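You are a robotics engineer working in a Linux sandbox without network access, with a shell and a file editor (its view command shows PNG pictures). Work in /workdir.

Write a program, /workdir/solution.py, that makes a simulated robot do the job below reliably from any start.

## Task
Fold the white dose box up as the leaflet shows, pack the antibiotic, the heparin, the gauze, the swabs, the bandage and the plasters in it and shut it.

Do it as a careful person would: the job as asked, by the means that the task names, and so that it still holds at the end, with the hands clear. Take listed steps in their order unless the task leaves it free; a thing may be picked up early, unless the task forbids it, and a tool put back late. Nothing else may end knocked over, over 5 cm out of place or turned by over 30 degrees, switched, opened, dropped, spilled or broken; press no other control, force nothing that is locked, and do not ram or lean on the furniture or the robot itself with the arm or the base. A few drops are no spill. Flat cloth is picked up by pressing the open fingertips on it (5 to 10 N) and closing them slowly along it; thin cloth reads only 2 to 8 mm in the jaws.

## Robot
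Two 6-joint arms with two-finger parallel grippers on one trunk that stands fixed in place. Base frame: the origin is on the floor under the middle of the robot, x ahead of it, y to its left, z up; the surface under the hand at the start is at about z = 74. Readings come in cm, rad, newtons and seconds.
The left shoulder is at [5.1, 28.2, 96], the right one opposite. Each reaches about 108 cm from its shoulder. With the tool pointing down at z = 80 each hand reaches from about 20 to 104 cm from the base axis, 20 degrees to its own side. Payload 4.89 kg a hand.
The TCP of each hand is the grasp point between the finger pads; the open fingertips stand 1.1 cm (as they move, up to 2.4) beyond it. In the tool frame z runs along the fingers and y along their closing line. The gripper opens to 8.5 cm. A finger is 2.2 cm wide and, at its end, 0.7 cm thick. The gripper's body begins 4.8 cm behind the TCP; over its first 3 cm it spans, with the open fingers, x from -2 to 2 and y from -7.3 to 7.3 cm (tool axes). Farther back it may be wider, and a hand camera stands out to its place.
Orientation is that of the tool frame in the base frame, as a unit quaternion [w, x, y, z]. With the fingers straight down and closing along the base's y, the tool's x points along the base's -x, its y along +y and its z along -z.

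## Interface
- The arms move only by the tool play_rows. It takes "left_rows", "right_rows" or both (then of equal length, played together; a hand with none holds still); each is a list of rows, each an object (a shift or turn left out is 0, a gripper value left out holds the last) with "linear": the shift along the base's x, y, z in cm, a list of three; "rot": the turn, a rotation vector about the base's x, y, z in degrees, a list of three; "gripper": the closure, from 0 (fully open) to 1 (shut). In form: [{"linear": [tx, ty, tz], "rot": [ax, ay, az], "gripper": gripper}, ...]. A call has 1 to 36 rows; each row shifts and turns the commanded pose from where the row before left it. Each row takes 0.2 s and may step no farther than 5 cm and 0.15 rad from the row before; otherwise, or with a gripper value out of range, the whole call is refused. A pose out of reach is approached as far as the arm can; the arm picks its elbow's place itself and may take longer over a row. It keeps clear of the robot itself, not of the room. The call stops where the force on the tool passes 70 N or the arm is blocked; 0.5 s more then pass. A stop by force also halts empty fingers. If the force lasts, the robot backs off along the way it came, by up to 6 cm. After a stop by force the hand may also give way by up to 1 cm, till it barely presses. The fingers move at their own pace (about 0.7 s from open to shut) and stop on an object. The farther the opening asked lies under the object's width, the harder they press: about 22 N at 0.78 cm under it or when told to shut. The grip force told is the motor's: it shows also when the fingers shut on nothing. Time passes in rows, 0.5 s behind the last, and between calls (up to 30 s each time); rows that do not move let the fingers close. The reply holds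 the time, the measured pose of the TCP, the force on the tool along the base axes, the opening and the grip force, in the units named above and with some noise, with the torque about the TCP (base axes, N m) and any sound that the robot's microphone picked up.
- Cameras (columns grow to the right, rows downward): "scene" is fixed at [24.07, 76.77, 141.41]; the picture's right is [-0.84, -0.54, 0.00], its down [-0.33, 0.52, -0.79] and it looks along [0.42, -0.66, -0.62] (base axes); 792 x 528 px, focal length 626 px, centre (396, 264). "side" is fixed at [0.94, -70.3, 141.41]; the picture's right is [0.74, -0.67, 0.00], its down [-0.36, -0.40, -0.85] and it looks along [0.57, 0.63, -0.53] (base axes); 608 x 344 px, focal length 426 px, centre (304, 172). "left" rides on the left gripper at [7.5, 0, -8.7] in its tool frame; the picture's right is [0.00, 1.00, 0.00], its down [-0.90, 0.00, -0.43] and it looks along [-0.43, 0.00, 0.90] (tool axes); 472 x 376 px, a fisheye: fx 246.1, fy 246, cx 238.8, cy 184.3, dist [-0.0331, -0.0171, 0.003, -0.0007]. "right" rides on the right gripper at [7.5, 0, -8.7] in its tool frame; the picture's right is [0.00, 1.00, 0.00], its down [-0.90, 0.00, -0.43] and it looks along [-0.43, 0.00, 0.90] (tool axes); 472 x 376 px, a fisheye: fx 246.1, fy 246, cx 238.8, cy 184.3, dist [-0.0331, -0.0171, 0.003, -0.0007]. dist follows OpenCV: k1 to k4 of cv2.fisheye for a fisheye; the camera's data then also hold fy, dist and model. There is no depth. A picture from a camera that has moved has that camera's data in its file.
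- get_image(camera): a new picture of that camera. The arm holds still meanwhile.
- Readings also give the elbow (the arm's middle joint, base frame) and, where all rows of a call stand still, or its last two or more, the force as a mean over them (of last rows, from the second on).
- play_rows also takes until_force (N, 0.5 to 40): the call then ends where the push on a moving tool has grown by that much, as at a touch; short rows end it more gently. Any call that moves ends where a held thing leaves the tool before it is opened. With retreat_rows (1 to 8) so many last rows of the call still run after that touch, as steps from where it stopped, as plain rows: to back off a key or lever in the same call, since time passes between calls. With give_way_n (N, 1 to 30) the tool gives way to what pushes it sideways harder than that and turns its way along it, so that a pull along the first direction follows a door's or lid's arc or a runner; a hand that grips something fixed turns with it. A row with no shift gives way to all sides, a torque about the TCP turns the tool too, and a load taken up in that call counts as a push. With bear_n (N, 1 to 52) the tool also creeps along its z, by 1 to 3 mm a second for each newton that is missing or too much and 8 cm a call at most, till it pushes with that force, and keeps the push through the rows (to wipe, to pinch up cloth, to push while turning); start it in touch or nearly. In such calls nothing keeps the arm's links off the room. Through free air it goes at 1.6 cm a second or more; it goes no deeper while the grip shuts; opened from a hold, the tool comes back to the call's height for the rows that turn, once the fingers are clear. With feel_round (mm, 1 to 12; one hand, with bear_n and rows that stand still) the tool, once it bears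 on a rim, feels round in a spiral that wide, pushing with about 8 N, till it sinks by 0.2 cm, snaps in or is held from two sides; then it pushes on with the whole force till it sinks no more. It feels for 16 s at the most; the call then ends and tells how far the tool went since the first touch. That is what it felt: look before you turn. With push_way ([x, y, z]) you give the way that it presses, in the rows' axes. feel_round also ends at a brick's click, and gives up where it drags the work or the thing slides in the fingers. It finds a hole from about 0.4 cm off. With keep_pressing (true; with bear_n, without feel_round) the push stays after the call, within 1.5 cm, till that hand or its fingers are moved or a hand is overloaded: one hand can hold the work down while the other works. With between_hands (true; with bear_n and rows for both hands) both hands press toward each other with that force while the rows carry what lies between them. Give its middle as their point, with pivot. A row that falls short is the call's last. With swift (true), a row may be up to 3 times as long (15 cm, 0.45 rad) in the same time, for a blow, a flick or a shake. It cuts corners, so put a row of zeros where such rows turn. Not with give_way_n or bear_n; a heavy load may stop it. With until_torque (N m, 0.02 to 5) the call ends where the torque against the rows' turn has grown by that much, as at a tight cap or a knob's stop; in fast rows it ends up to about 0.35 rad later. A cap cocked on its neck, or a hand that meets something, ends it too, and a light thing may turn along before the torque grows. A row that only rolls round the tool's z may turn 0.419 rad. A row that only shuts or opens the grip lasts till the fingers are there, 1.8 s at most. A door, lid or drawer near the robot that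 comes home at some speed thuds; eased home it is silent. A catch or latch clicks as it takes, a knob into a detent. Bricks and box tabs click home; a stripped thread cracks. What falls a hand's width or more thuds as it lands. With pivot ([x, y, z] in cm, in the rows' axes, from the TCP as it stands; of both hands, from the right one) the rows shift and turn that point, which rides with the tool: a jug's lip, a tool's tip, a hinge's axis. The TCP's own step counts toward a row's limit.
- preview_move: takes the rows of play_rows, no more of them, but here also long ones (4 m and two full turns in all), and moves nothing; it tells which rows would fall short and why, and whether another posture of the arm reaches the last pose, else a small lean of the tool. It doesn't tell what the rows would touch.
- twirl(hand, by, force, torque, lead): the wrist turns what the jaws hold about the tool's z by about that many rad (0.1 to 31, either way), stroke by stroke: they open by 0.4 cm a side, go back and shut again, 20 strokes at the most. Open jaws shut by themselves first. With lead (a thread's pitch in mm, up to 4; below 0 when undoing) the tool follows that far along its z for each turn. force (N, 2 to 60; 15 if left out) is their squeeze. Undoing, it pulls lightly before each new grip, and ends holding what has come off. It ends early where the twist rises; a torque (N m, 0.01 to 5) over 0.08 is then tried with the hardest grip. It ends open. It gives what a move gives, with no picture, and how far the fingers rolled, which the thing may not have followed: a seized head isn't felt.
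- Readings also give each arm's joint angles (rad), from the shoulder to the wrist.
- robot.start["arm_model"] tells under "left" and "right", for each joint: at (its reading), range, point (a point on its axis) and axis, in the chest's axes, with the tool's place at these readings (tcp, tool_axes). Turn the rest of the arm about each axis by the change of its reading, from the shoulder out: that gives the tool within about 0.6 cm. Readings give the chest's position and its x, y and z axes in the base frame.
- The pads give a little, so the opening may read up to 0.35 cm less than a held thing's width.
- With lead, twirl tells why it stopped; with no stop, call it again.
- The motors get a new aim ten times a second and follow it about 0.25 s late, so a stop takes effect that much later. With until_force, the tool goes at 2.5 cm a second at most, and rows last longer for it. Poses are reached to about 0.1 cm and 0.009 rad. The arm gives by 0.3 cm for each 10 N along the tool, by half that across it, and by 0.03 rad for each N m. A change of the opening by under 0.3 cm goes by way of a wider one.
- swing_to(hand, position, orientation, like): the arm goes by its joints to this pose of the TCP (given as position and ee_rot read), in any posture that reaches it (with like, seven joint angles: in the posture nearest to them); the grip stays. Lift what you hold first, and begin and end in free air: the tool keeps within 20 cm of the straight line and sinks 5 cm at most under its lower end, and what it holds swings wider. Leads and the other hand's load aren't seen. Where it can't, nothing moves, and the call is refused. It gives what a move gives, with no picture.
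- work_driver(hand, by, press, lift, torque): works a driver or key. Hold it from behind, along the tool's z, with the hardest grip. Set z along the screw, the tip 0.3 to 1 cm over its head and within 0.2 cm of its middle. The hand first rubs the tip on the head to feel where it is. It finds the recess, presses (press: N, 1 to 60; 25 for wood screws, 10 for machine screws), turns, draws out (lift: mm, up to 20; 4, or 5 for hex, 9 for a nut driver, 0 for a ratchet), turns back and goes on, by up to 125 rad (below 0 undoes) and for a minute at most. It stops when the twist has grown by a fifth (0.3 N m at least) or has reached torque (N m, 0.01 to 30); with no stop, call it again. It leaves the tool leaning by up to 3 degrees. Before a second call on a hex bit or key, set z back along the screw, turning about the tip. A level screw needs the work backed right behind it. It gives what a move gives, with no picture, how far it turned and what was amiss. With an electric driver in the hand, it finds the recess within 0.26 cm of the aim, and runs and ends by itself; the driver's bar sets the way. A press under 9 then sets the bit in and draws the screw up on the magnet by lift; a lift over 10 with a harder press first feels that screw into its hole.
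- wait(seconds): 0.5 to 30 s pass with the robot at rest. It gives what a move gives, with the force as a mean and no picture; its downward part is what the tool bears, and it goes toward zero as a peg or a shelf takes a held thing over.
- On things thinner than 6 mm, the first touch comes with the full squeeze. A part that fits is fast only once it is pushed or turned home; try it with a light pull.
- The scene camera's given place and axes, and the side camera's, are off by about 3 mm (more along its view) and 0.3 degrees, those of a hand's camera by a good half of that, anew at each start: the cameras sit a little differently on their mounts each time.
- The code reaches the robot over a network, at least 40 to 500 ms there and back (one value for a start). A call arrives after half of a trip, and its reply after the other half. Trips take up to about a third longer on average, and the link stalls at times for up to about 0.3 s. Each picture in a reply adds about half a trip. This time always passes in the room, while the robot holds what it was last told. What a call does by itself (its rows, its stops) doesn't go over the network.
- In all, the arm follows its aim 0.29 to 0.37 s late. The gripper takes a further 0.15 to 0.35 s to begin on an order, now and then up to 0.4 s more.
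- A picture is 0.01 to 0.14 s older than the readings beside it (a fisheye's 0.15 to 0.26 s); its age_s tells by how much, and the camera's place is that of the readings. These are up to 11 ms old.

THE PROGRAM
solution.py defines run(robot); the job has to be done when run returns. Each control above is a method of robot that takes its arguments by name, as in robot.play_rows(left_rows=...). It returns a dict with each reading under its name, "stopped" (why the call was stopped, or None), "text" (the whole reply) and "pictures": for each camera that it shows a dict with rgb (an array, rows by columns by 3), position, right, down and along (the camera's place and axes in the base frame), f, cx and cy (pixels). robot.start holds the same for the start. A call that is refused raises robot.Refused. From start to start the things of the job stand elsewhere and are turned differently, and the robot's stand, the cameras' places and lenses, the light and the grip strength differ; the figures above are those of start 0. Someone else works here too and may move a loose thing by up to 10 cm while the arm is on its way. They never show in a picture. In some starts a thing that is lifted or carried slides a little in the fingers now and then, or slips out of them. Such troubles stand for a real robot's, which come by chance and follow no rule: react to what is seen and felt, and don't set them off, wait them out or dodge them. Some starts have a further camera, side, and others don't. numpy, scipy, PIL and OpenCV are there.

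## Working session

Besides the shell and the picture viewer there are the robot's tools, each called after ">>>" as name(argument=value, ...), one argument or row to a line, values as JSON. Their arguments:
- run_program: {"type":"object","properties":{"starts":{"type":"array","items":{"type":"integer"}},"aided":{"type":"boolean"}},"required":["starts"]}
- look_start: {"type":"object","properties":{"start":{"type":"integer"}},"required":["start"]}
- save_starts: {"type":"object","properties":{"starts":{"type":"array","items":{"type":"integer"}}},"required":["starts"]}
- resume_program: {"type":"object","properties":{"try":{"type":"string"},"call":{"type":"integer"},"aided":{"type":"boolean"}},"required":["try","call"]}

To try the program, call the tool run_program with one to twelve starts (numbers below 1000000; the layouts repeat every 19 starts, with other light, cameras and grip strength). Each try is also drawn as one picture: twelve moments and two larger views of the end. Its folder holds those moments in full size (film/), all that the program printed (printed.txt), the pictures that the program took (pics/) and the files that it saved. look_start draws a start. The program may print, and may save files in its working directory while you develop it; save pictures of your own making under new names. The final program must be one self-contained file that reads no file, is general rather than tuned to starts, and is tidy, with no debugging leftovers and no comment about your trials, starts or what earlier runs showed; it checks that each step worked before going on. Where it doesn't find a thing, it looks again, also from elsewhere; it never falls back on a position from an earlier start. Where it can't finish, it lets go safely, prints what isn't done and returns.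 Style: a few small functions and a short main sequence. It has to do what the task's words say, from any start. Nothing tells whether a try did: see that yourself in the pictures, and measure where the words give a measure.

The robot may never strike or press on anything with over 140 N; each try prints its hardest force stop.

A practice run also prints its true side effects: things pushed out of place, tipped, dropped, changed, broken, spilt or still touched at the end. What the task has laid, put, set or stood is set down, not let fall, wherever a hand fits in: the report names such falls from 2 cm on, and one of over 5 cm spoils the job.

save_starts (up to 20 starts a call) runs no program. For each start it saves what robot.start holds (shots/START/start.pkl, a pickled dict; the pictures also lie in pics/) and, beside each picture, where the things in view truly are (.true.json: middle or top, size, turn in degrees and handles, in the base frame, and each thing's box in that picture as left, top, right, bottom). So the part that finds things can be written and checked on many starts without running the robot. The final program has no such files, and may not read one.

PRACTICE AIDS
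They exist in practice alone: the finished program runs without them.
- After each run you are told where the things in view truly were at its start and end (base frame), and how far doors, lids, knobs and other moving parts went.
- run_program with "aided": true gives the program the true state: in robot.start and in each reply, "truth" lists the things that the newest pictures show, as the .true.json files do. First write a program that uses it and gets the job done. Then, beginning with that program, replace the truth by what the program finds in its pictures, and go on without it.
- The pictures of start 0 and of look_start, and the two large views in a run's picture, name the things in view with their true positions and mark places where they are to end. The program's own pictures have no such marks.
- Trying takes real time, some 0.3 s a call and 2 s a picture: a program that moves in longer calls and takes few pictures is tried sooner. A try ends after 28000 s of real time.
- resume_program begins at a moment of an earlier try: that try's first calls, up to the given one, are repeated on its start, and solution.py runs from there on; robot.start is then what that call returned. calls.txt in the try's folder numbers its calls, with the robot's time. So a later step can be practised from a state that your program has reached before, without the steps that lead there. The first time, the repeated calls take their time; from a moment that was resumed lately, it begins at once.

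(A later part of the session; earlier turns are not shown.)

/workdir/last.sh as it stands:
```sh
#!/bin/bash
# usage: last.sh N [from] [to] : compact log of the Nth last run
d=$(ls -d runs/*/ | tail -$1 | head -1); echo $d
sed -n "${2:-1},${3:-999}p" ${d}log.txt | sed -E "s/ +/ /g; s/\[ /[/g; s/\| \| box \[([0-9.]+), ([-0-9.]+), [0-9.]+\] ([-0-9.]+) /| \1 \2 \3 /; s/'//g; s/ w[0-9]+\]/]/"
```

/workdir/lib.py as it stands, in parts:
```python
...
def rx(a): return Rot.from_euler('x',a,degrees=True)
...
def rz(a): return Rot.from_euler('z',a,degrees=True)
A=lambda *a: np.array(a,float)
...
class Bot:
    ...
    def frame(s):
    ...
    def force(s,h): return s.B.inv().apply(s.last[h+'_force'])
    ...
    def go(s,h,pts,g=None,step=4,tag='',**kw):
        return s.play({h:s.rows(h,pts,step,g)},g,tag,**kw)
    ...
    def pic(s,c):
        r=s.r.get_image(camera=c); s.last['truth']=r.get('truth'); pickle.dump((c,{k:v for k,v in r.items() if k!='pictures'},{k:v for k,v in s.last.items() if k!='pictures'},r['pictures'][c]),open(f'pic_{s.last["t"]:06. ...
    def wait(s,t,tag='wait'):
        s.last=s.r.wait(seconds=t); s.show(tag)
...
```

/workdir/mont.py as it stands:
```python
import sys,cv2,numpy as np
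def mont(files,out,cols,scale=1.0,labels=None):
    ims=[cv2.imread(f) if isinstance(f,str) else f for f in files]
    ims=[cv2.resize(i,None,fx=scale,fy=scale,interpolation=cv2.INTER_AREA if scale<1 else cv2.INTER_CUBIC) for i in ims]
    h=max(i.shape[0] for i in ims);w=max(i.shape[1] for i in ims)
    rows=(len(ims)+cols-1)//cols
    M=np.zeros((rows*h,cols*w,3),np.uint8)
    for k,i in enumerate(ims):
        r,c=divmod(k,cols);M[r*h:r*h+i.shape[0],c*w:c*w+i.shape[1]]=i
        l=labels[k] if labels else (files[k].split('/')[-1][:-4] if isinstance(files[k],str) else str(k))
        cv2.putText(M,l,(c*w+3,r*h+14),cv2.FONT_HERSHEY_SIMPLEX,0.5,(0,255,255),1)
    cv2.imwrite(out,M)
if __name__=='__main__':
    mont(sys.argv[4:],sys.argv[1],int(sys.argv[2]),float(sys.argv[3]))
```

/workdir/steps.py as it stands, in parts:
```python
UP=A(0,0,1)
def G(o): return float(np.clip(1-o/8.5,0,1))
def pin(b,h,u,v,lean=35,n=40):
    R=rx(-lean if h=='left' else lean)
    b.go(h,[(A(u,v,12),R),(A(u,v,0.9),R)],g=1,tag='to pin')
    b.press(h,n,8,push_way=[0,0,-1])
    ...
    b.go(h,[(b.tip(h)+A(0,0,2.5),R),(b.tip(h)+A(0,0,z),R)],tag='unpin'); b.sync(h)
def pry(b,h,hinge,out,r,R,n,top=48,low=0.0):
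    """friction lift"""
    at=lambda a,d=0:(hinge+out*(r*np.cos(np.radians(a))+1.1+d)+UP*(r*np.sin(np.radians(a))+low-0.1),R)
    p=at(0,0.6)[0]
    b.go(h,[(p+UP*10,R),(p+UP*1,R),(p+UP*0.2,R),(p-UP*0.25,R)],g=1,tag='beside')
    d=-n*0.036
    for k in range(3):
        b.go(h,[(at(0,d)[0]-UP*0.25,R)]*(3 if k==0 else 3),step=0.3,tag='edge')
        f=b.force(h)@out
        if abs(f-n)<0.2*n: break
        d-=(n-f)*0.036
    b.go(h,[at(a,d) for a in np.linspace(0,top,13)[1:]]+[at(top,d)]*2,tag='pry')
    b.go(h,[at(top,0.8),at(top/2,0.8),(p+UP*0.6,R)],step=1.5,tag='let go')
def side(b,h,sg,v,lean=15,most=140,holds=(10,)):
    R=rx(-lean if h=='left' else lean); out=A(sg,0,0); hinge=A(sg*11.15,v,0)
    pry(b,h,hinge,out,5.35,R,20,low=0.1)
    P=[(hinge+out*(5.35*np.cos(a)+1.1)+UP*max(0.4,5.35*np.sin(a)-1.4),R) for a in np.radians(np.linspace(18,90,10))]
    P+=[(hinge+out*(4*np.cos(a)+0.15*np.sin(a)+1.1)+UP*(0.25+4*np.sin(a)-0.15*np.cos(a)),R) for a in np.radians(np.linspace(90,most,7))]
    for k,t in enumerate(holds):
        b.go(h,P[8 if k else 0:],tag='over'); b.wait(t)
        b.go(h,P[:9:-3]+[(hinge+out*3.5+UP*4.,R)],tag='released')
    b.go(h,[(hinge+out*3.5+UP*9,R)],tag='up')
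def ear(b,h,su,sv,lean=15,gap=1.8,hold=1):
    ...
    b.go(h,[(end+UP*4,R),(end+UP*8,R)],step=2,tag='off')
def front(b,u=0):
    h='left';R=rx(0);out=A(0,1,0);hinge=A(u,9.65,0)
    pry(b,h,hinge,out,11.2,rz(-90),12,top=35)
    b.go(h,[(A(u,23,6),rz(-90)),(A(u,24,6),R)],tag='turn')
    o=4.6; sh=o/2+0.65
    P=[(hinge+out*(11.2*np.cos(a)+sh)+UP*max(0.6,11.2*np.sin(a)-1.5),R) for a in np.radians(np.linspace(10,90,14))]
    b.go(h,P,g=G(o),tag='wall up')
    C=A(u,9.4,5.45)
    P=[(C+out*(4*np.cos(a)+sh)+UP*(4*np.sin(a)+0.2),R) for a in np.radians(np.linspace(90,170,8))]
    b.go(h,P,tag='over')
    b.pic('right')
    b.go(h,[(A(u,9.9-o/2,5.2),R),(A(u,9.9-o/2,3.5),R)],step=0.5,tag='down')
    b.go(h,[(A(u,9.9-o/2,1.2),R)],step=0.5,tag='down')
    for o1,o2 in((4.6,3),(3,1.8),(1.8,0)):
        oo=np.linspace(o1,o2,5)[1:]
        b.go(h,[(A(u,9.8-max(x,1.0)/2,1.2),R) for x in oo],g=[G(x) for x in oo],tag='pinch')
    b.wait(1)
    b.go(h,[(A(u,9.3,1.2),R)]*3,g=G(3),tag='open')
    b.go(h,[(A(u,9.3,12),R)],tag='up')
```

```bash
cd /workdir
python3 - <<'E'
s=open('steps.py').read()
a=s.index('def pry('); z=s.index('def side(')
s=s[:a]+'''def pry(b,h,hinge,out,r,R,N=14,top=48,shrink=0):
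    """friction lift"""
    at=lambda a,d,z:(hinge+out*((r-shrink*a/top)*np.cos(np.radians(a))+1.1+d)+UP*((r-shrink*a/top)*np.sin(np.radians(a))+z),R)
    b.go(h,[at(0,0.7,10)],g=1,tag='above')
    for attempt in range(3):
        b.go(h,[at(0,0.7,2),at(0,0.7,0.5),at(0,0.7,0.0)],g=1,tag='beside')
        z=0
        for k in range(4):
            f=b.force(h)[2]
            if abs(f-3)<1.5: break
            z-=np.clip((3-f)*0.025,-0.2,0.2)
            b.go(h,[at(0,0.7,z)]*3,tag='z')
        d=-N*0.036
        for k in range(4):
            b.go(h,[at(0,d,z)]*3,step=0.3,tag='edge')
            f=b.force(h)@out
            if abs(f-N)<0.15*N or d<-1.5: break
            d-=(N-f)*0.036
        a1=np.degrees(1.1/r)
        b.go(h,[at(a,d,z) for a in np.linspace(0,a1,4)[1:]],tag='lift')
        if b.force(h)@out>4: break
        print('pry missed')
        b.go(h,[at(0,d,2),at(0,0.7,2)])
    b.go(h,[at(a,d,z) for a in np.linspace(a1,top,10)[1:]]+[at(top,d,z)]*2,tag='pry')
    b.go(h,[at(top,0.8,0),at(top/2,1.2,0),at(0,1.2,0.7)],step=1.5,tag='let go')
'''+s[z:]
s=s.replace("pry(b,h,hinge,out,5.35,R,20,low=0.1)","pry(b,h,hinge,out,5.35,R)")
a=s.index('def front(')
s=s[:a]+'''def front(b,u=0):
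    h='left';R=rx(0);out=A(0,1,0);hinge=A(u,9.65,0)
    pry(b,h,hinge,out,11.2,rz(-90),12,top=55,shrink=0.3)
    b.go(h,[(A(u,25,3),R)],g=G(4.6),tag='turn')
    o=4.6; sh=o/2+0.65
    P=[(hinge+out*(11.2*np.cos(a)+sh)+UP*max(0.2,11.2*np.sin(a)-1.8),R) for a in np.radians(np.linspace(8,90,15))]
    b.go(h,P[:8],tag='wall half'); b.go(h,P[8:],tag='wall up')
    C=A(u,9.4,5.45)
    P=[(C+out*(4*np.cos(a)+sh)+UP*(4*np.sin(a)+0.2),R) for a in np.radians(np.linspace(90,170,8))]
    b.go(h,P[:4],tag='over'); b.go(h,P[4:],tag='over')
    b.go(h,[(A(u,9.9-o/2,5.2),R),(A(u,9.9-o/2,3.5),R)],step=0.5,tag='down')
    b.go(h,[(A(u,9.9-o/2,1.2),R)],step=0.5,tag='down')
    for o1,o2 in((4.6,3),(3,1.8),(1.8,0)):
        oo=np.linspace(o1,o2,5)[1:]
        b.go(h,[(A(u,9.8-max(x,1.0)/2,1.2),R) for x in oo],g=[G(x) for x in oo],tag='pinch')
    b.wait(1)
    b.go(h,[(A(u,9.3,1.2),R)]*3,g=G(3),tag='open')
    b.go(h,[(A(u,9.3,12),R)],tag='up')
'''
open('steps.py','w').write(s)
E
cat > exp.py <<'E'
def run(robot):
    b=Bot(robot)
    pin(b,'right',0,-5,n=45)
    side(b,'left',1,6,most=137,holds=(8,)); b.frame()
    side(b,'left',-1,6,most=137,holds=(8,)); b.frame()
    ear(b,'left',-1,1); ear(b,'left',1,1); b.frame()
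    front(b)
    b.pic('left');b.pic('scene')
E
cat lib.py steps.py exp.py > solution.py
```

```text
(no output)
```

>>> run_program(
  starts=[0],
  aided=true,
)

```text
start 0: the program ran to its end; ended at 152 s after 58 calls; force stops 0; side effects: dose box is still touched; picture: runs/011_start0/film.png
truly, at the start (base frame, cm): white dose box middle [63.8, 9.6, 74.1], turned 163.0 degrees; antibiotic middle [55.8, 41.5, 75.1], turned 90.0 degrees; white dose box inside top [63.8, 9.4, 74.3], turned 163.0 degrees; heparin middle [88.8, 38.4, 75.0], turned -105.0 degrees; gauze middle [65.1, 38.9, 75.0], turned -122.0 degrees; swabs middle [77.2, -33.1, 75.1], turned 83.0 degrees; bandage middle [56.0, -33.6, 75.2], turned -12.0 degrees; plasters middle [64.1, -50.2, 74.9], turned -92.0 degrees; white dose box right front ear middle [54.3, 25.4, 74.1], turned to -0.0 degrees (shut 90.0, open 0.0); white dose box wall top middle [68.4, 24.2, 74.1], turned to -0.0 degrees (shut 90.0, open 0.0); white dose box front wall middle [67.5, 21.3, 74.1], turned to -0.0 degrees (shut 90.0, open 0.0); white dose box inner wall middle [69.3, 27.0, 74.1], turned to -0.0 degrees (shut 90.0, open 0.0); white dose box lid middle [56.6, -13.5, 74.1], turned to 0.0 degrees (shut 90.0, open 0.0); white dose box lid flap middle [53.2, -24.3, 74.1], turned to 0.0 degrees (shut 90.0, open 0.0); white dose box right lid wing middle [44.3, -10.0, 74.1], turned to 0.0 degrees (shut 90.0, open 0.0); white dose box right side middle [50.7, 13.7, 74.1], turned to 0.0 degrees (shut 90.0, open 0.0)
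truly, at the end (base frame, cm): white dose box middle [64.2, 9.6, 74.1], turned 162.0 degrees; antibiotic middle [55.8, 41.5, 75.1], turned 90.0 degrees; white dose box inside top [64.1, 9.4, 74.3], turned 162.0 degrees; heparin middle [88.8, 38.4, 75.0], turned -105.0 degrees; gauze middle [65.1, 38.9, 75.0], turned -122.0 degrees; swabs middle [77.2, -33.1, 75.1], turned 83.0 degrees; bandage middle [56.0, -33.6, 75.2], turned -12.0 degrees; plasters middle [64.1, -50.2, 74.9], turned -92.0 degrees; white dose box back wall middle [60.4, -2.2, 74.2], turned to 0.4 degrees (shut 90.0, open 0.0); white dose box inner wall middle [67.9, 21.4, 81.5], turned to 15.3 degrees (shut 90.0, open 0.0); white dose box wall top middle [68.1, 21.9, 78.7], turned to 35.4 degrees (shut 90.0, open 0.0); white dose box front wall middle [67.6, 20.3, 76.3], turned to 52.0 degrees (shut 90.0, open 0.0); white dose box left back ear middle [71.6, -5.6, 76.7], turned to -0.1 degrees (shut 90.0, open 0.0); white dose box left side middle [75.3, 6.0, 76.8], turned to 78.8 degrees (shut 90.0, open 0.0); white dose box right back ear middle [49.3, 1.4, 76.7], turned to 0.0 degrees (shut 90.0, open 0.0); white dose box right side middle [52.9, 13.1, 76.7], turned to 77.0 degrees (shut 90.0, open 0.0)
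truly, parts that move: white dose box right front ear turns from 90 (shut) to 0 (open) degrees: -0 at the start, -0 to 163.5 on the way, 99.5 at the end; white dose box wall top turns from 90 (shut) to 0 (open) degrees: -0 at the start, -0 to 62.7 on the way, 35.4 at the end; white dose box front wall turns from 90 (shut) to 0 (open) degrees: -0 at the start, -0 to 94 on the way, 52 at the end; white dose box inner wall turns from 90 (shut) to 0 (open) degrees: -0 at the start, -0 to 30.3 on the way, 15.3 at the end; white dose box lid turns from 90 (shut) to 0 (open) degrees: 0 at the start, -0.4 to 0 on the way, -0.4 at the end; white dose box lid flap turns from 90 (shut) to 0 (open) degrees: 0 at the start, 0 to 0 on the way, 0 at the end; white dose box right lid wing turns from 90 (shut) to 0 (open) degrees: 0 at the start, 0 to 0 on the way, 0 at the end; white dose box right side turns from 90 (shut) to 0 (open) degrees: 0 at the start, 0 to 130.6 on the way, 77 at the end
```

```bash
cd /workdir && ./last.sh 1 | cut -c1-230 | grep -v -E "\] (z|above|beside|edge) "
```

```text
runs/011_start0/
[3.0] to pin r:[0.17 -5.06 0.78] F[-0.1 -0.6 0.1] o0.0 | 63.8 9.6 163.0 0 {}
[5.5] press l:[-7.49 13.9 30.5 ] F[-0.5 0.6 0. ] o8.5 r:[0.18 -5.03 0.4 ] F[-9.1 -4.7 46.6] o0.0 | 63.9 9.6 163.0 0 {}
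[15.9] lift l:[17.47 6.18 1.05] F[14.8 2.9 -1.4] o0.02 | 63.8 9.6 163.0 0 {ls: 10.4}
[18.9] pry l:[15.71 6.08 4.15] F[8.9 1.6 3.8] o0.02 | 63.8 9.6 163.0 0 {ls: 48.3}
[20.8] let go l:[18.83 5.96 0.69] F[0. -0.1 -0.5] o0.02 | 63.8 9.6 163.0 0 {ls: 20.6}
[25.0] over l:[9.57 6.01 3.29] F[5.2 -0.1 0.6] o0.02 | 63.8 9.6 163.0 0 {ls: 133.0}
[33.7] wait l:[9.54 6.03 3.28] F[3.7 0.9 1.2] o0.02 r:[0.23 -4.96 0.38] F[-8.4 -3.3 45.8] o0.0 | 63.9 9.6 163.0 0 {ls: 133.4}
[35.3] released l:[14.52 5.99 4. ] F[0.6 -0.1 -1.2] o0.02 | 63.9 9.6 163.0 0 {ls: 78.6}
[36.5] up l:[14.48 6.11 8.99] F[-0.2 0.9 0.3] o0.02 | 63.9 9.6 163.0 0 {ls: 78.6}
[48.3] lift l:[-17.27 6.08 0.96] F[-11.4 3.9 -2. ] o0.02 | 64.0 9.6 163.0 0 {rs: 9.6, ls: 78.6}
[51.3] pry l:[-15.51 6. 4.03] F[-8.3 1. 3.4] o0.02 | 64.1 9.5 162.0 0 {rs: 46.3, ls: 78.6}
[53.1] let go l:[-18.71 6.04 0.57] F[-0.4 0.4 -0.2] o0.02 | 64.1 9.5 162.0 0 {rs: 18.9, ls: 78.6}
[57.4] over l:[-9.52 5.99 3.25] F[-3.6 1.8 2.8] o0.02 | 64.1 9.5 162.0 0 {rs: 130.5, ls: 78.6}
[66.1] wait l:[-9.5 5.98 3.26] F[-3. 1.4 1.2] o0.02 r:[0.38 -4.98 0.39] F[-1. -2.3 44.6] o0.0 | 64.1 9.5 162.0 0 {rs: 130.6, ls: 78.6}
[67.9] released l:[-14.65 5.87 3.99] F[0.2 -0.2 -0.3] o0.02 | 64.1 9.5 162.0 0 {rs: 76.9, ls: 78.6}
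[69.1] up l:[-14.71 5.86 9.03] F[0. 0.3 0.5] o0.02 | 64.1 9.5 162.0 0 {rs: 76.9, ls: 78.6}
[76.4] sweep l:[-11.15 6.7 2.91] F[0.4 0.5 0.6] o4.99 | 64.2 9.5 162.0 0 {rfe: 140.3, rs: 77.4, ls: 78.6}
[78.4] pinch l:[-10.44 5.68 3.02] F[-2.1 2.2 -1.2] o1.7 | 64.2 9.5 162.0 0 {rfe: 163.5, rs: 89.7, ls: 78.6}
[80.1] wait l:[-10.37 5.61 3.01] F[-0.9 0.6 -1.1] o1.84 r:[0.21 -4.94 0.39] F[-0.6 -2. 45.5] o0.0 | 64.2 9.5 162.0 0 {rfe: 161.9, rs: 89.2, ls: 78.6}
[82.5] off l:[-10.27 5.67 11.08] F[-0.8 -0.6 -0.2] o1.77 | 64.2 9.5 162.0 0 {rfe: 90.2, rs: 77.0, ls: 78.6}
[89.9] sweep l:[11.23 6.55 3. ] F[-1.6 1.1 -0.5] o4.98 | 64.2 9.5 162.0 0 {lfe: 141.5, ls: 77.8, rs: 77.0}
[92.1] pinch l:[10.44 5.64 3.04] F[1.6 1.9 -0.8] o1.89 | 64.2 9.5 162.0 0 {lfe: 161.7, ls: 89.5, rs: 77.0}
[93.8] wait l:[10.45 5.63 3.04] F[0.4 1. 0. ] o1.89 r:[0.21 -4.93 0.39] F[-0.4 -0.5 44.3] o0.0 | 64.2 9.5 162.0 0 {lfe: 161.7, ls: 89.5, rs: 77.0}
[95.4] off l:[10.28 5.61 11.11] F[-0.8 0.5 -0.3] o1.8 | 64.2 9.5 162.0 0 {lfe: 90.2, ls: 78.8, rs: 77.0}
[105.2] lift l:[-0.03 21.77 1.02] F[1. 12.3 1.8] o0.01 | 64.1 9.5 162.0 0 {iw: 2.3, wt: 2.7, fw: 2.9, ls: 78.8, rs: 77.0}
[108.2] pry l:[-0.09 16.52 8.94] F[-0.3 3.8 2.4] o0.01 | 64.1 9.5 162.0 0 {iw: 12.5, wt: 21.7, fw: 40.9, ls: 78.8, rs: 77.0}
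[110.8] let go l:[-0.07 23.25 0.65] F[0.6 1. -1.1] o0.01 | 64.1 9.5 162.0 0 {wt: 6.6, fw: 14.2, ls: 78.8, rs: 77.0}
[114.0] turn l:[-0.09 25. 3. ] F[0.2 0.1 0.3] o4.65 | 64.1 9.5 162.0 0 {wt: 6.6, ls: 78.8, rs: 77.0, fw: 14.2}
[116.5] wall half l:[-0.13 20.03 6.58] F[-0.8 1.9 -0.9] o4.56 | 64.1 9.5 162.0 0 {iw: 6.1, wt: 14.4, fw: 42.5, ls: 78.8, rs: 77.0}
[118.7] wall up l:[-0.09 12.58 9.38] F[-0.6 1.3 -0.6] o4.58 | 64.1 9.5 162.0 0 {iw: 6.2, wt: 14.6, fw: 84.6, lfe: 90.2, rfe: 90.1, ls: 78.8}
[120.3] over l:[-0.06 10.12 9.08] F[0.3 1.7 3.1] o4.58 | 64.1 9.5 162.0 0 {iw: 9.9, wt: 19.5, fw: 93.6, rfe: 105.7, lfe: 108.9, ls: 78.4}
[121.9] over l:[-0.06 8.35 6.67] F[-1.8 -0.7 8.2] o4.68 | 64.1 9.5 162.0 0 {iw: 13.6, wt: 53.6, fw: 94.0, lfe: 111.8, rfe: 111.9, ls: 78.4}
[124.8] down l:[0.04 7.59 3.8 ] F[0.2 0.2 7.1] o5.26 | 64.1 9.5 162.0 0 {iw: 17.1, wt: 58.8, fw: 92.3, lfe: 109.1, rfe: 110.1, ls: 81.4}
[126.6] down l:[0.08 7.62 2.38] F[-1.1 1.6 3.5] o5.75 | stopped in row 5 (left hand): the held thing left the tool; the commanded pose is now the measured one | box [64.1, 9.5, 74.1] 162.0 0 {wt: 57.7, iw: 20.0, fw: 92.4, lfe: 109
[128.9] pinch l:[0.04 8.2 1.31] F[-1.5 -1. 4.8] o7.21 | 64.1 9.5 162.0 0 {fw: 92.3, wt: 54.9, iw: 28.3, lfe: 108.2, rfe: 109.8, ls: 82.2}
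[130.5] pinch l:[0.04 8.65 1.31] F[-0.8 -2. 7.2] o7.24 | 64.1 9.5 162.0 0 {fw: 87.7, wt: 59.0, iw: 28.3, lfe: 102.6, rfe: 104.3, ls: 82.2}
[141.8] pinch l:[0.03 9. 1.19] F[0.9 -1.8 5.4] o7.24 | 64.1 9.5 162.0 0 {fw: 84.0, wt: 62.0, iw: 30.3, lfe: 98.0, rfe: 99.8, ls: 82.9}
[143.4] wait l:[0.03 9. 1.19] F[-0.6 -1.4 4.6] o7.24 r:[0.13 -4.94 0.39] F[-0.2 -1.3 44.4] o0.0 | 64.1 9.5 162.0 0 {fw: 83.9, wt: 62.1, iw: 30.3, lfe: 98.0, rfe: 99.8, ls: 82.9}
[150.1] open l:[0.05 8.88 1.37] F[-0.1 -0.7 6.1] o6.93 | 64.2 9.6 162.0 0 {fw: 83.7, wt: 62.7, iw: 29.1, lfe: 97.7, rfe: 99.5, ls: 82.9}
[151.7] up l:[-0.11 9.18 11.75] F[0.9 -0. 0.2] o3.24 | 64.2 9.6 162.0 0 {iw: 15.3, wt: 35.4, fw: 52.0, ls: 78.8, rs: 77.0}
```

```bash
cd /workdir && ls runs/011_start0/film && cat runs/011_start0/calls.txt | tail -22 | cut -c1-150 && python3 - <<'E'
import cv2,glob
from mont import mont
fs=sorted(glob.glob('runs/011_start0/film/*'))[8:12]
print(cv2.imread(fs[0]).shape)
mont(fs,'v/a.png',2,1.0)
E
```

```text
00_0s.png
01_11s.png
02_25s.png
03_40s.png
04_51s.png
05_66s.png
06_86s.png
07_97s.png
08_111s.png
09_127s.png
10_150s.png
11_152s.png
37 98.9 s play_rows
38 100.3 s play_rows
39 102.3 s play_rows
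40 103.7 s play_rows
41 105.2 s play_rows
42 108.2 s play_rows
43 110.8 s play_rows
44 114.0 s play_rows
45 116.5 s play_rows
46 118.7 s play_rows
47 120.3 s play_rows
48 121.9 s play_rows
49 124.8 s play_rows
50 126.6 s play_rows
51 128.9 s play_rows
52 130.5 s play_rows
53 141.8 s play_rows
54 143.4 s wait
55 150.1 s play_rows
56 151.7 s play_rows
57 151.8 s get_image
58 152.0 s get_image
(400, 640, 3)
```

View /workdir/v/a.png

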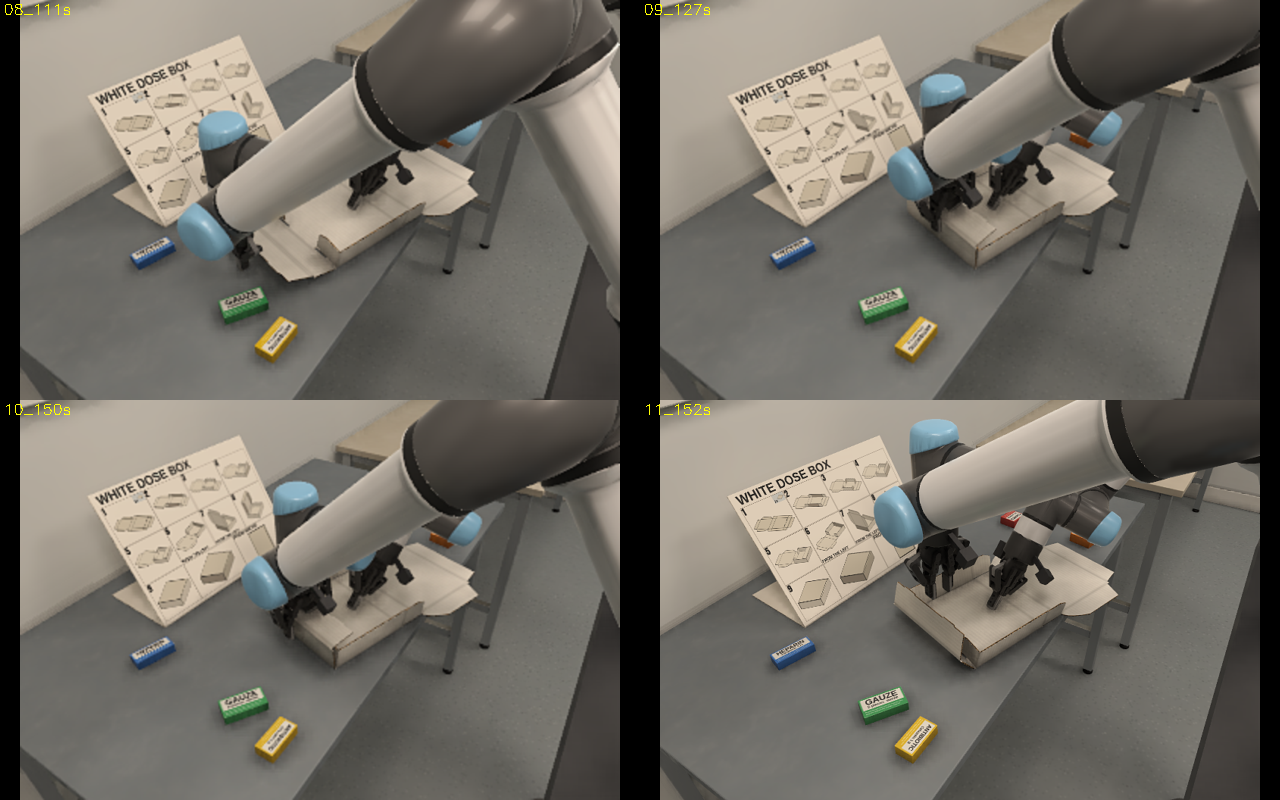

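```bash
cd /workdir
python3 - <<'E'
s=open('steps.py').read()
a=s.index('def front(')
s=s[:a]+'''def front(b,u=0):
    pry(b,'left',A(u,9.65,0),A(0,1,0),11.2,rz(-90),12,top=55,shrink=0.3)
def roll(b,u=0):
    h='left';R=rz(-90);out=A(0,1,0);hinge=A(u,9.65,0)
    P=[(hinge+out*(11.2*np.cos(a)+1.2)+UP*max(0.6,11.2*np.sin(a)-1.5),R) for a in np.radians(np.linspace(8,90,15))]
    b.go(h,P,tag='wall up')
    def at(a,r):
        k=np.clip((a-150)/60,0,1); C=A(u,9.55-0.6*k,5.6-0.15*k); a=np.radians(a)
        return C+out*(r*np.cos(a)+0.15*np.sin(a))+UP*(r*np.sin(a)-0.15*np.cos(a))
    P=[(at(a,r)+out*1.1,R) for a,r in((100,4.3),(110,4.4),(120,4.5),(130,4.6),(140,4.8),(150,5.0),(160,5.2),(170,5.5))]
    b.go(h,P,tag='over')
    for aa in((180,190,200),(210,220,230),(240,250,260),(265,270,275)):
        b.go(h,[(at(a,3.8)-out*1.1,rx(10*(a-180)/95)*R) for a in aa],tag='down')
    p=at(275,3.8)-out*1.1; R=rx(10)*R
    for k in range(1,4): b.go(h,[(p+out*0.3*k,R)]*2,tag='push')
    b.go(h,[(p-out*1.5,R)],tag='back')
    b.go(h,[(p-out*1.5+UP*10,rz(-90))],tag='up')
'''
open('steps.py','w').write(s)
E
cat > exp.py <<'E'
def run(robot):
    b=Bot(robot)
    roll(b)
    b.pic('left');b.pic('scene')
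E
cat lib.py steps.py exp.py > solution.py
```

```text
(no output)
```

>>> resume_program(
  try="011_start0",
  call=43,
  aided=true,
)

```text
start 0: the program ran to its end; ended at 130 s after 13 calls; force stops 7, the hardest at 94 N; side effects: dose box is still touched; picture: runs/012_start0/film.png
truly, at the start (base frame, cm): white dose box middle [63.8, 9.6, 74.1], turned 163.0 degrees; antibiotic middle [55.8, 41.5, 75.1], turned 90.0 degrees; white dose box inside top [63.8, 9.4, 74.3], turned 163.0 degrees; heparin middle [88.8, 38.4, 75.0], turned -105.0 degrees; gauze middle [65.1, 38.9, 75.0], turned -122.0 degrees; swabs middle [77.2, -33.1, 75.1], turned 83.0 degrees; bandage middle [56.0, -33.6, 75.2], turned -12.0 degrees; plasters middle [64.1, -50.2, 74.9], turned -92.0 degrees; white dose box right front ear middle [54.3, 25.4, 74.1], turned to -0.0 degrees (shut 90.0, open 0.0); white dose box wall top middle [68.4, 24.2, 74.1], turned to -0.0 degrees (shut 90.0, open 0.0); white dose box front wall middle [67.5, 21.3, 74.1], turned to -0.0 degrees (shut 90.0, open 0.0); white dose box inner wall middle [69.3, 27.0, 74.1], turned to -0.0 degrees (shut 90.0, open 0.0); white dose box lid middle [56.6, -13.5, 74.1], turned to 0.0 degrees (shut 90.0, open 0.0); white dose box lid flap middle [53.2, -24.3, 74.1], turned to 0.0 degrees (shut 90.0, open 0.0); white dose box right lid wing middle [44.3, -10.0, 74.1], turned to 0.0 degrees (shut 90.0, open 0.0); white dose box right side middle [50.7, 13.7, 74.1], turned to 0.0 degrees (shut 90.0, open 0.0)
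truly, at the end (base frame, cm): white dose box middle [66.3, 12.9, 74.1], turned 163.0 degrees; antibiotic middle [55.8, 41.5, 75.1], turned 90.0 degrees; white dose box inside top [66.2, 12.7, 74.3], turned 163.0 degrees; heparin middle [88.8, 38.4, 75.0], turned -105.0 degrees; gauze middle [65.1, 38.9, 75.0], turned -122.0 degrees; swabs middle [77.2, -33.1, 75.1], turned 83.0 degrees; bandage middle [56.0, -33.6, 75.2], turned -12.0 degrees; plasters middle [64.1, -50.2, 74.9], turned -92.0 degrees; white dose box back wall middle [62.7, 1.1, 74.1], turned to 0.0 degrees (shut 90.0, open 0.0); white dose box inner wall middle [69.8, 24.3, 81.9], turned to 22.9 degrees (shut 90.0, open 0.0); white dose box right back ear middle [51.3, 4.7, 76.7], turned to 0.0 degrees (shut 90.0, open 0.0); white dose box left back ear middle [74.0, -2.3, 76.7], turned to -0.2 degrees (shut 90.0, open 0.0); white dose box wall top middle [70.0, 24.9, 79.0], turned to 22.8 degrees (shut 90.0, open 0.0); white dose box front wall middle [69.6, 23.5, 76.4], turned to 58.0 degrees (shut 90.0, open 0.0); white dose box lid middle [59.2, -10.1, 74.1], turned to -0.0 degrees (shut 90.0, open 0.0); white dose box right front ear middle [60.4, 24.5, 77.5], turned to 90.2 degrees (shut 90.0, open 0.0)
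truly, parts that move: white dose box right front ear turns from 90 (shut) to 0 (open) degrees: -0 at the start, -0 to 163.5 on the way, 90.2 at the end; white dose box wall top turns from 90 (shut) to 0 (open) degrees: -0 at the start, -0 to 50.6 on the way, 22.8 at the end; white dose box front wall turns from 90 (shut) to 0 (open) degrees: -0 at the start, -0 to 103.3 on the way, 58 at the end; white dose box inner wall turns from 90 (shut) to 0 (open) degrees: -0 at the start, -0 to 44.1 on the way, 22.9 at the end; white dose box lid turns from 90 (shut) to 0 (open) degrees: 0 at the start, -0.4 to 0 on the way, -0 at the end; white dose box lid flap turns from 90 (shut) to 0 (open) degrees: 0 at the start, 0 to 0 on the way, 0 at the end; white dose box right lid wing turns from 90 (shut) to 0 (open) degrees: 0 at the start, 0 to 0 on the way, 0 at the end; white dose box right side turns from 90 (shut) to 0 (open) degrees: 0 at the start, 0 to 130.6 on the way, 77 at the end
```

```bash
cd /workdir; ./last.sh 1 | cut -c1-260 | grep -v -E "\] (z|above|beside|edge) "
```

```text
runs/012_start0/
[114.6] wall up l:[-0.11 10.72 9.82] F[0.5 2.4 0.7] o0.03 | 64.1 9.5 162.0 0 {iw: 6.5, wt: 14.9, fw: 81.9, rfe: 90.1, lfe: 90.2, ls: 78.8}
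[117.0] over l:[-0.02 5.04 6.87] F[0.2 2.8 2.9] o0.03 | 64.1 9.5 162.0 0 {iw: 13.0, wt: 50.6, fw: 101.6, lfe: 139.4, rfe: 147.0}
[118.5] down l:[-0.01 4.72 6.23] F[-10.4 15.2 39.4] o0.03 | 64.1 9.5 162.0 0 {iw: 28.0, wt: 42.7, fw: 103.3, lfe: 144.7, rfe: 146.6, ls: 72.5}
[119.9] down l:[0.18 4.76 6.19] F[-3.2 1.9 9.1] o0.03 | stops so far: 1, the hardest at 74 N stopped in row 3 (left hand): the force on the tool passed its limit at 74 N (the readings are from after the stop); the co | box [64.3, 9.5, 74.1] 162.0 0 {iw: 33.4, 
[121.2] down l:[0.33 5.11 6.12] F[-1.9 6.7 11.5] o0.03 | stops so far: 2, the hardest at 94 N stopped in row 4 (left hand): the force on the tool passed its limit at 94 N (the readings are from after the stop); the co | box [64.5, 9.8, 74.1] 162.0 0 {iw: 38.0,
[122.5] down l:[0.76 5.67 6.09] F[-1. 1.2 7.2] o0.03 | stops so far: 3, the hardest at 94 N stopped in row 4 (left hand): the force on the tool passed its limit at 93 N (the readings are from after the stop); the co | box [65.1, 10.6, 74.1] 162.0 0 {iw: 40.1, 
[123.8] push l:[0.93 6.7 6.01] F[-2.1 1.2 7.8] o0.03 | stops so far: 4, the hardest at 94 N stopped in row 3 (left hand): the force on the tool passed its limit at 92 N (the readings are from after the stop); the co | box [65.7, 11.7, 74.1] 163.0 0 {iw: 42.8, 
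[125.1] push l:[1.05 7.15 6. ] F[-1.3 1.1 5.5] o0.03 | stops so far: 5, the hardest at 94 N stopped in row 3 (left hand): the force on the tool passed its limit at 91 N (the readings are from after the stop); the co | box [65.9, 12.3, 74.1] 163.0 0 {iw: 43.8, 
[126.4] push l:[1.09 7.74 5.9 ] F[-3.4 -1. 7.4] o0.03 | stops so far: 6, the hardest at 94 N stopped in row 3 (left hand): the force on the tool passed its limit at 81 N (the readings are from after the stop); the co | box [66.1, 12.9, 74.1] 163.0 0 {iw: 44.1,
[127.7] back l:[1.19 7.32 5.88] F[-3.9 -1.3 7.5] o0.03 | stops so far: 7, the hardest at 94 N stopped in row 2 (left hand): the force on the tool passed its limit at 88 N (the readings are from after the stop); the co | box [66.2, 12.9, 74.1] 163.0 0 {iw: 43.5
[129.0] up l:[0.07 6.76 11.43] F[-0.8 -0.1 0.3] o0.03 | stops so far: 7, the hardest at 94 N | box [66.3, 12.9, 74.1] 163.0 0 {iw: 22.9, wt: 22.8, fw: 58.0, rfe: 90.4}
```

```bash
cd /workdir
python3 - <<'E'
s=open('steps.py').read()
a=s.index('def pry(')
s=s[:a]+'''U,V=A(1,0,0),A(0,1,0)
def cs(a): return np.cos(np.radians(a)),np.sin(np.radians(a))
def touch(p,n,R):
    """tip pose whose leading corner lies on p of a face with normal n"""
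    x,y=R.apply(U),R.apply(V)
    return (p+1.1*np.clip(n@x/0.3,-1,1)*x+0.7*np.clip(n@y/0.3,-1,1)*y,R)
def on(hinge,e0,e1,r,a,R):
    c,s=cs(a); n=e0*s-e1*c
    return touch(hinge+r*(e0*c+e1*s)+0.15*n,n,R)
def pry(b,h,edge,out,R,path,N=14):
    """friction lift; path: (inward, up) offsets of the edge"""
    at=lambda q,d,z:(edge+out*(1.1+d-q[0])+UP*(q[1]+z),R)
    O=(0,0)
    b.go(h,[at(O,0.7,10)],g=1,tag='above')
    for attempt in range(3):
        b.go(h,[at(O,0.7,2),at(O,0.7,0.5),at(O,0.7,0.0)],g=1,tag='beside')
        z=0
        for k in range(4):
            f=b.force(h)[2]
            if abs(f-3)<1.5: break
            z-=np.clip((3-f)*0.025,-0.2,0.2)
            b.go(h,[at(O,0.7,z)]*3,tag='z')
        d=-N*0.036
        for k in range(4):
            b.go(h,[at(O,d,z)]*3,step=0.3,tag='edge')
            f=b.force(h)@out
            if abs(f-N)<0.15*N or d<-1.5: break
            d-=(N-f)*0.036
        b.go(h,[at(q,d,z) for q in path[:3]],tag='lift')
        if b.force(h)@out>4: break
        print('pry missed')
        b.go(h,[at(O,d,2),at(O,0.7,2)])
    b.go(h,[at(q,d,z) for q in path[3:]],tag='pry')
def side(b,h,sg,v,lean=15,most=148,hold=8):
    R=rx(-lean if h=='left' else lean); out=A(sg,0,0); hinge=A(sg*11.15,v,0.15)
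    pry(b,h,A(sg*16.5,v,0),out,R,[(5.35*(1-cs(a)[0]),5.35*cs(a)[1]) for a in list(np.arange(4,50,4))+[48,48]])
    P=[(hinge+out*(5.35*np.cos(a)+1.1)+UP*max(0.4,5.35*np.sin(a)-1.4),R) for a in np.radians(np.linspace(18,90,10))]
    P+=[on(hinge,out,UP,4,a,R) for a in np.linspace(100,most,7)]
    b.go(h,[(hinge+out*6.2+UP*3.8,R),(hinge+out*7.2+UP*2,R),(hinge+out*7.2+UP*0.55,R)]+P,step=1.5,tag='over'); b.wait(hold)
    b.go(h,P[:9:-3]+[(hinge+out*3+UP*4.,R),(hinge+out*3+UP*9,R)],tag='released')
def ear(b,h,su,sv,lean=15,most=140):
    R=rx(-lean if h=='left' else lean); H=A(su*11.3,sv*9.35,3.0)
    P=[on(H,V*sv,-U*su,4,a,R) for a in np.linspace(-35,most,15)]
    b.go(h,[(P[0][0]+UP*6,R)]+P+P[-1:]*4,g=1,tag='sweep')
    P=[on(H,V*sv,-U*su,4,a,R) for a in np.linspace(most,55,6)]
    b.go(h,P+[(P[-1][0]+UP*6,R)],tag='off')
def chain(fw,top,L):
    """(v,z) of a point L along the inner wall"""
    return A(0,9.65,0.15)+sum(l*A(0,*cs(a)) for l,a in((5.3,fw),(0.7,fw+min(90,0.7*top)),(L-0.7,fw+top)))
def blend(keys,n):
    keys=np.array(keys,float); t=np.linspace(0,len(keys)-1,n)
    return np.stack([np.interp(t,np.arange(len(keys)),k) for k in keys.T],1)
def front(b,u=0):
    R=rz(-90); e=chain(0,0,5.9)
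    K=[(1,1.7),(2,3.3),(3,5)]+list(blend([(6,8),(15,18),(25,35),(30,60),(31,80),(32,102)],16))+[(32,102)]*4
    pry(b,'left',A(u,20.85,0),V,R,[((e-q)[1],(q-e)[2]) for q in(chain(f,t,5.9-0.3*np.clip((f+t-70)/30,0,1)) for f,t in K)],12)
    b.go('left',[(A(u,14,8.6),R),(A(u,18,8),R),(A(u,21,6),R),(A(u,21,4.8),R)],step=1.5,tag='let go')
def roll(b,u=0):
    h='left';R=rz(-90)
    def at(f,t,L,R=R):
        n=A(0,cs(f+t)[1],-cs(f+t)[0]); return touch(chain(f,t,L)+U*u+0.15*n,n,R)
    b.go(h,[(A(u,19,4.8),R)]+[at(*k) for k in blend([(25,65,4.8),(45,78,4.9),(63,88,5.0),(74,92,5.1)],10)],step=1,tag='wall up')
    for keys in([(80,100,4.05),(82,108,3.0),(84,116,3.0)],[(86,125,3.1),(87,133,3.2),(88,140,3.3)],[(89,150,3.5),(90,160,3.8),(90,170,4.0)],[(90,175,4.1),(90,180,4.1)]):
        r=b.go(h,[at(*k,R=rx(np.clip((k[0]+k[1]-210)/6,0,10))*R) for k in keys],tag='down',until_force=25)
        if r['stopped']: return
    p,R=at(90,180,4.1,rx(10)*R)
    for k in range(1,4): b.go(h,[(p+V*0.3*k,R)]*2,tag='push')
    b.go(h,[(p-V*1.5,R)],tag='back')
    b.go(h,[(p-V*1.5+UP*10,rz(-90))],tag='up')
'''
open('steps.py','w').write(s)
E
cat > exp.py <<'E'
def run(robot):
    b=Bot(robot)
    pin(b,'right',0,-5,n=45)
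    side(b,'left',1,6); b.frame()
    side(b,'left',-1,6); b.frame()
    ear(b,'left',-1,1); ear(b,'left',1,1); b.frame()
    front(b); roll(b)
    b.pic('left');b.pic('scene')
E
cat lib.py steps.py exp.py > solution.py
```

```text
(no output)
```

>>> run_program(
  starts=[0],
  aided=true,
)

```text
start 0: the program ran to its end; ended at 120 s after 45 calls; force stops 0; side effects: dose box is still touched; picture: runs/013_start0/film.png
truly, at the start (base frame, cm): white dose box middle [63.8, 9.6, 74.1], turned 163.0 degrees; antibiotic middle [55.8, 41.5, 75.1], turned 90.0 degrees; white dose box inside top [63.8, 9.4, 74.3], turned 163.0 degrees; heparin middle [88.8, 38.4, 75.0], turned -105.0 degrees; gauze middle [65.1, 38.9, 75.0], turned -122.0 degrees; swabs middle [77.2, -33.1, 75.1], turned 83.0 degrees; bandage middle [56.0, -33.6, 75.2], turned -12.0 degrees; plasters middle [64.1, -50.2, 74.9], turned -92.0 degrees; white dose box right front ear middle [54.3, 25.4, 74.1], turned to -0.0 degrees (shut 90.0, open 0.0); white dose box wall top middle [68.4, 24.2, 74.1], turned to -0.0 degrees (shut 90.0, open 0.0); white dose box front wall middle [67.5, 21.3, 74.1], turned to -0.0 degrees (shut 90.0, open 0.0); white dose box inner wall middle [69.3, 27.0, 74.1], turned to -0.0 degrees (shut 90.0, open 0.0); white dose box lid middle [56.6, -13.5, 74.1], turned to 0.0 degrees (shut 90.0, open 0.0); white dose box lid flap middle [53.2, -24.3, 74.1], turned to 0.0 degrees (shut 90.0, open 0.0); white dose box right lid wing middle [44.3, -10.0, 74.1], turned to 0.0 degrees (shut 90.0, open 0.0); white dose box right side middle [50.7, 13.7, 74.1], turned to 0.0 degrees (shut 90.0, open 0.0)
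truly, at the end (base frame, cm): white dose box middle [64.1, 9.6, 74.1], turned 162.0 degrees; antibiotic middle [55.8, 41.5, 75.1], turned 90.0 degrees; white dose box inside top [64.1, 9.4, 74.3], turned 162.0 degrees; heparin middle [88.8, 38.4, 75.0], turned -105.0 degrees; gauze middle [65.1, 38.9, 75.0], turned -122.0 degrees; swabs middle [77.2, -33.1, 75.1], turned 83.0 degrees; bandage middle [56.0, -33.6, 75.2], turned -12.0 degrees; plasters middle [64.1, -50.2, 74.9], turned -92.0 degrees; white dose box back wall middle [60.4, -2.2, 74.2], turned to 0.3 degrees (shut 90.0, open 0.0); white dose box left back ear middle [71.5, -5.6, 76.7], turned to -0.4 degrees (shut 90.0, open 0.0); white dose box left side middle [75.2, 6.1, 76.8], turned to 80.5 degrees (shut 90.0, open 0.0); white dose box right back ear middle [49.4, 1.4, 76.8], turned to -0.3 degrees (shut 90.0, open 0.0); white dose box right side middle [53.1, 13.0, 76.8], turned to 81.1 degrees (shut 90.0, open 0.0); white dose box right front ear middle [58.8, 21.9, 77.2], turned to 72.3 degrees (shut 90.0, open 0.0); white dose box left front ear middle [75.6, 16.6, 77.2], turned to 71.7 degrees (shut 90.0, open 0.0); white dose box front wall middle [67.8, 21.3, 74.2], turned to 0.9 degrees (shut 90.0, open 0.0)
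truly, parts that move: white dose box right front ear turns from 90 (shut) to 0 (open) degrees: -0 at the start, -12.7 to 136.5 on the way, 72.3 at the end; white dose box wall top turns from 90 (shut) to 0 (open) degrees: -0 at the start, -0 to 3.2 on the way, 3.2 at the end; white dose box front wall turns from 90 (shut) to 0 (open) degrees: -0 at the start, -0 to 2.8 on the way, 0.9 at the end; white dose box inner wall turns from 90 (shut) to 0 (open) degrees: -0 at the start, -1.6 to 2.4 on the way, -1.5 at the end; white dose box lid turns from 90 (shut) to 0 (open) degrees: 0 at the start, -0.2 to 0 on the way, -0.2 at the end; white dose box lid flap turns from 90 (shut) to 0 (open) degrees: 0 at the start, 0 to 0 on the way, 0 at the end; white dose box right lid wing turns from 90 (shut) to 0 (open) degrees: 0 at the start, 0 to 0 on the way, 0 at the end; white dose box right side turns from 90 (shut) to 0 (open) degrees: 0 at the start, 0 to 140.8 on the way, 81.1 at the end
```

```bash
cd /workdir; ./last.sh 1 | cut -c1-260 | grep -v -E "\] (z|above|beside|edge|lift|to pin|press) "
```

```text
runs/013_start0/
[18.9] pry l:[15.7 6.13 4.15] F[8.1 1.5 4.1] o0.02 | 63.8 9.6 163.0 0 {ls: 48.5}
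[24.1] over l:[9.19 5.69 3.02] F[6. 2.6 6.7] o0.02 | 63.8 9.6 163.0 0 {lfe: -6.4, ls: 138.5, lbe: -6.4}
[32.8] wait l:[9.14 5.66 2.93] F[5.3 3.4 6.5] o0.02 r:[0.25 -4.95 0.38] F[-7.4 -5.7 46. ] o0.0 | 63.8 9.6 163.0 0 {lfe: -11.4, ls: 140.2, lbe: -11.4}
[34.9] released l:[14.22 6.17 9.18] F[0.2 0.1 0.3] o0.02 | 63.8 9.6 163.0 0 {ls: 82.8}
[48.3] pry l:[-15.56 6.11 3.92] F[-10.4 3.1 5.1] o0.02 | 64.1 9.6 162.0 0 {rs: 46.5, ls: 82.8}
[53.6] over l:[-8.98 5.72 2.8 ] F[-7.3 0.8 9. ] o0.02 | 64.1 9.6 162.0 0 {rfe: -7.8, rs: 139.4, rbe: -7.8, ls: 82.8}
[62.3] wait l:[-8.92 5.72 2.75] F[-5.9 1.8 6. ] o0.02 r:[0.47 -4.93 0.4 ] F[0.3 -1.5 44.8] o0.0 | 64.1 9.6 162.0 0 {rfe: -12.7, rs: 140.8, rbe: -12.7, ls: 82.8}
[64.3] released l:[-13.99 5.99 9.18] F[0.3 0.1 0. ] o0.02 | 64.1 9.6 162.0 0 {rs: 83.2, ls: 82.8}
[69.5] sweep l:[-7.49 7.01 2.86] F[0. -0.1 0. ] o0.02 | 64.1 9.6 162.0 0 {rfe: 136.5, rs: 83.3, ls: 82.8}
[71.9] off l:[-9.19 12.39 8.62] F[0.3 -0.6 1. ] o0.02 | 64.1 9.6 162.0 0 {rfe: 72.4, ls: 82.8, rs: 81.1}
[78.3] sweep l:[7.6 7.12 2.77] F[-0.8 0.7 0. ] o0.02 | 64.1 9.6 162.0 0 {lfe: 135.3, ls: 82.9, rs: 81.1}
[80.8] off l:[9.26 12.3 8.79] F[0.2 -0.2 -0.2] o0.02 | 64.1 9.6 162.0 0 {lfe: 71.8, ls: 80.6, rs: 81.1}
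[98.2] pry l:[0.03 11.15 6.98] F[-1.1 0.2 -1.3] o0.02 | 64.1 9.5 162.0 0 {fw: 0.9, wt: 3.1, rfe: 72.3, lfe: 71.7, iw: -1.6, ls: 80.6}
[101.0] let go l:[-0.05 20.95 4.86] F[0.3 -0.5 0. ] o0.02 | 64.1 9.5 162.0 0 {iw: -1.5, wt: 3.1, fw: 0.9, ls: 80.6, rs: 81.1}
[106.3] wall up l:[0.01 7.15 6.89] F[0.1 -0.4 -0.7] o0.02 | 64.1 9.5 162.0 0 {fw: 0.9, rfe: 72.3, lfe: 71.7, wt: 3.1, ls: 80.6}
[108.1] down l:[0.05 6.2 4.95] F[-0.7 0.5 -0.3] o0.02 | 64.1 9.5 162.0 0 {fw: 0.9, rfe: 72.3, lfe: 71.7, wt: 3.1, ls: 80.6}
[109.5] down l:[-0. 6.21 3.6 ] F[-0.3 -0.5 0.3] o0.02 | 64.1 9.5 162.0 0 {fw: 0.9, rfe: 72.3, lfe: 71.7, wt: 3.1, ls: 80.6}
[111.2] down l:[-0. 7.09 2.09] F[0.9 -0. -1.2] o0.02 | 64.1 9.5 162.0 0 {fw: 0.9, rfe: 72.3, wt: 3.1, lfe: 71.7, iw: -1.5, ls: 80.6}
[112.5] down l:[-0.02 7.82 1.85] F[0.1 0.8 -0.5] o0.02 | 64.1 9.5 162.0 0 {fw: 0.9, wt: 3.1, rfe: 72.3, lfe: 71.7, iw: -1.5, ls: 80.6}
[113.7] push l:[-0.01 8.05 1.83] F[0.1 0.3 -0.2] o0.02 | 64.1 9.5 162.0 0 {fw: 0.9, wt: 3.2, rfe: 72.3, lfe: 71.7, iw: -1.5, ls: 80.6}
[114.9] push l:[0.03 8.31 1.91] F[-0.3 0.2 0.4] o0.02 | 64.1 9.5 162.0 0 {fw: 0.9, wt: 3.2, rfe: 72.3, lfe: 71.7, iw: -1.5, ls: 80.6}
[116.1] push l:[0.03 8.64 1.92] F[0.1 0.7 -0.5] o0.02 | 64.1 9.5 162.0 0 {fw: 0.9, wt: 3.2, rfe: 72.3, lfe: 71.7, iw: -1.5, ls: 80.6}
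[117.2] back l:[-0.01 6.19 1.95] F[0.2 0.2 1. ] o0.02 | 64.1 9.5 162.0 0 {fw: 0.9, rfe: 72.3, lfe: 71.7, wt: 3.2, rs: 81.1, iw: -1.5}
[119.5] up l:[-0.14 6.21 11.93] F[0.4 0.2 0.4] o0.02 | 64.1 9.6 162.0 0 {ls: 80.5, rs: 81.1, rfe: 72.3, lfe: 71.7, fw: 0.9}
```

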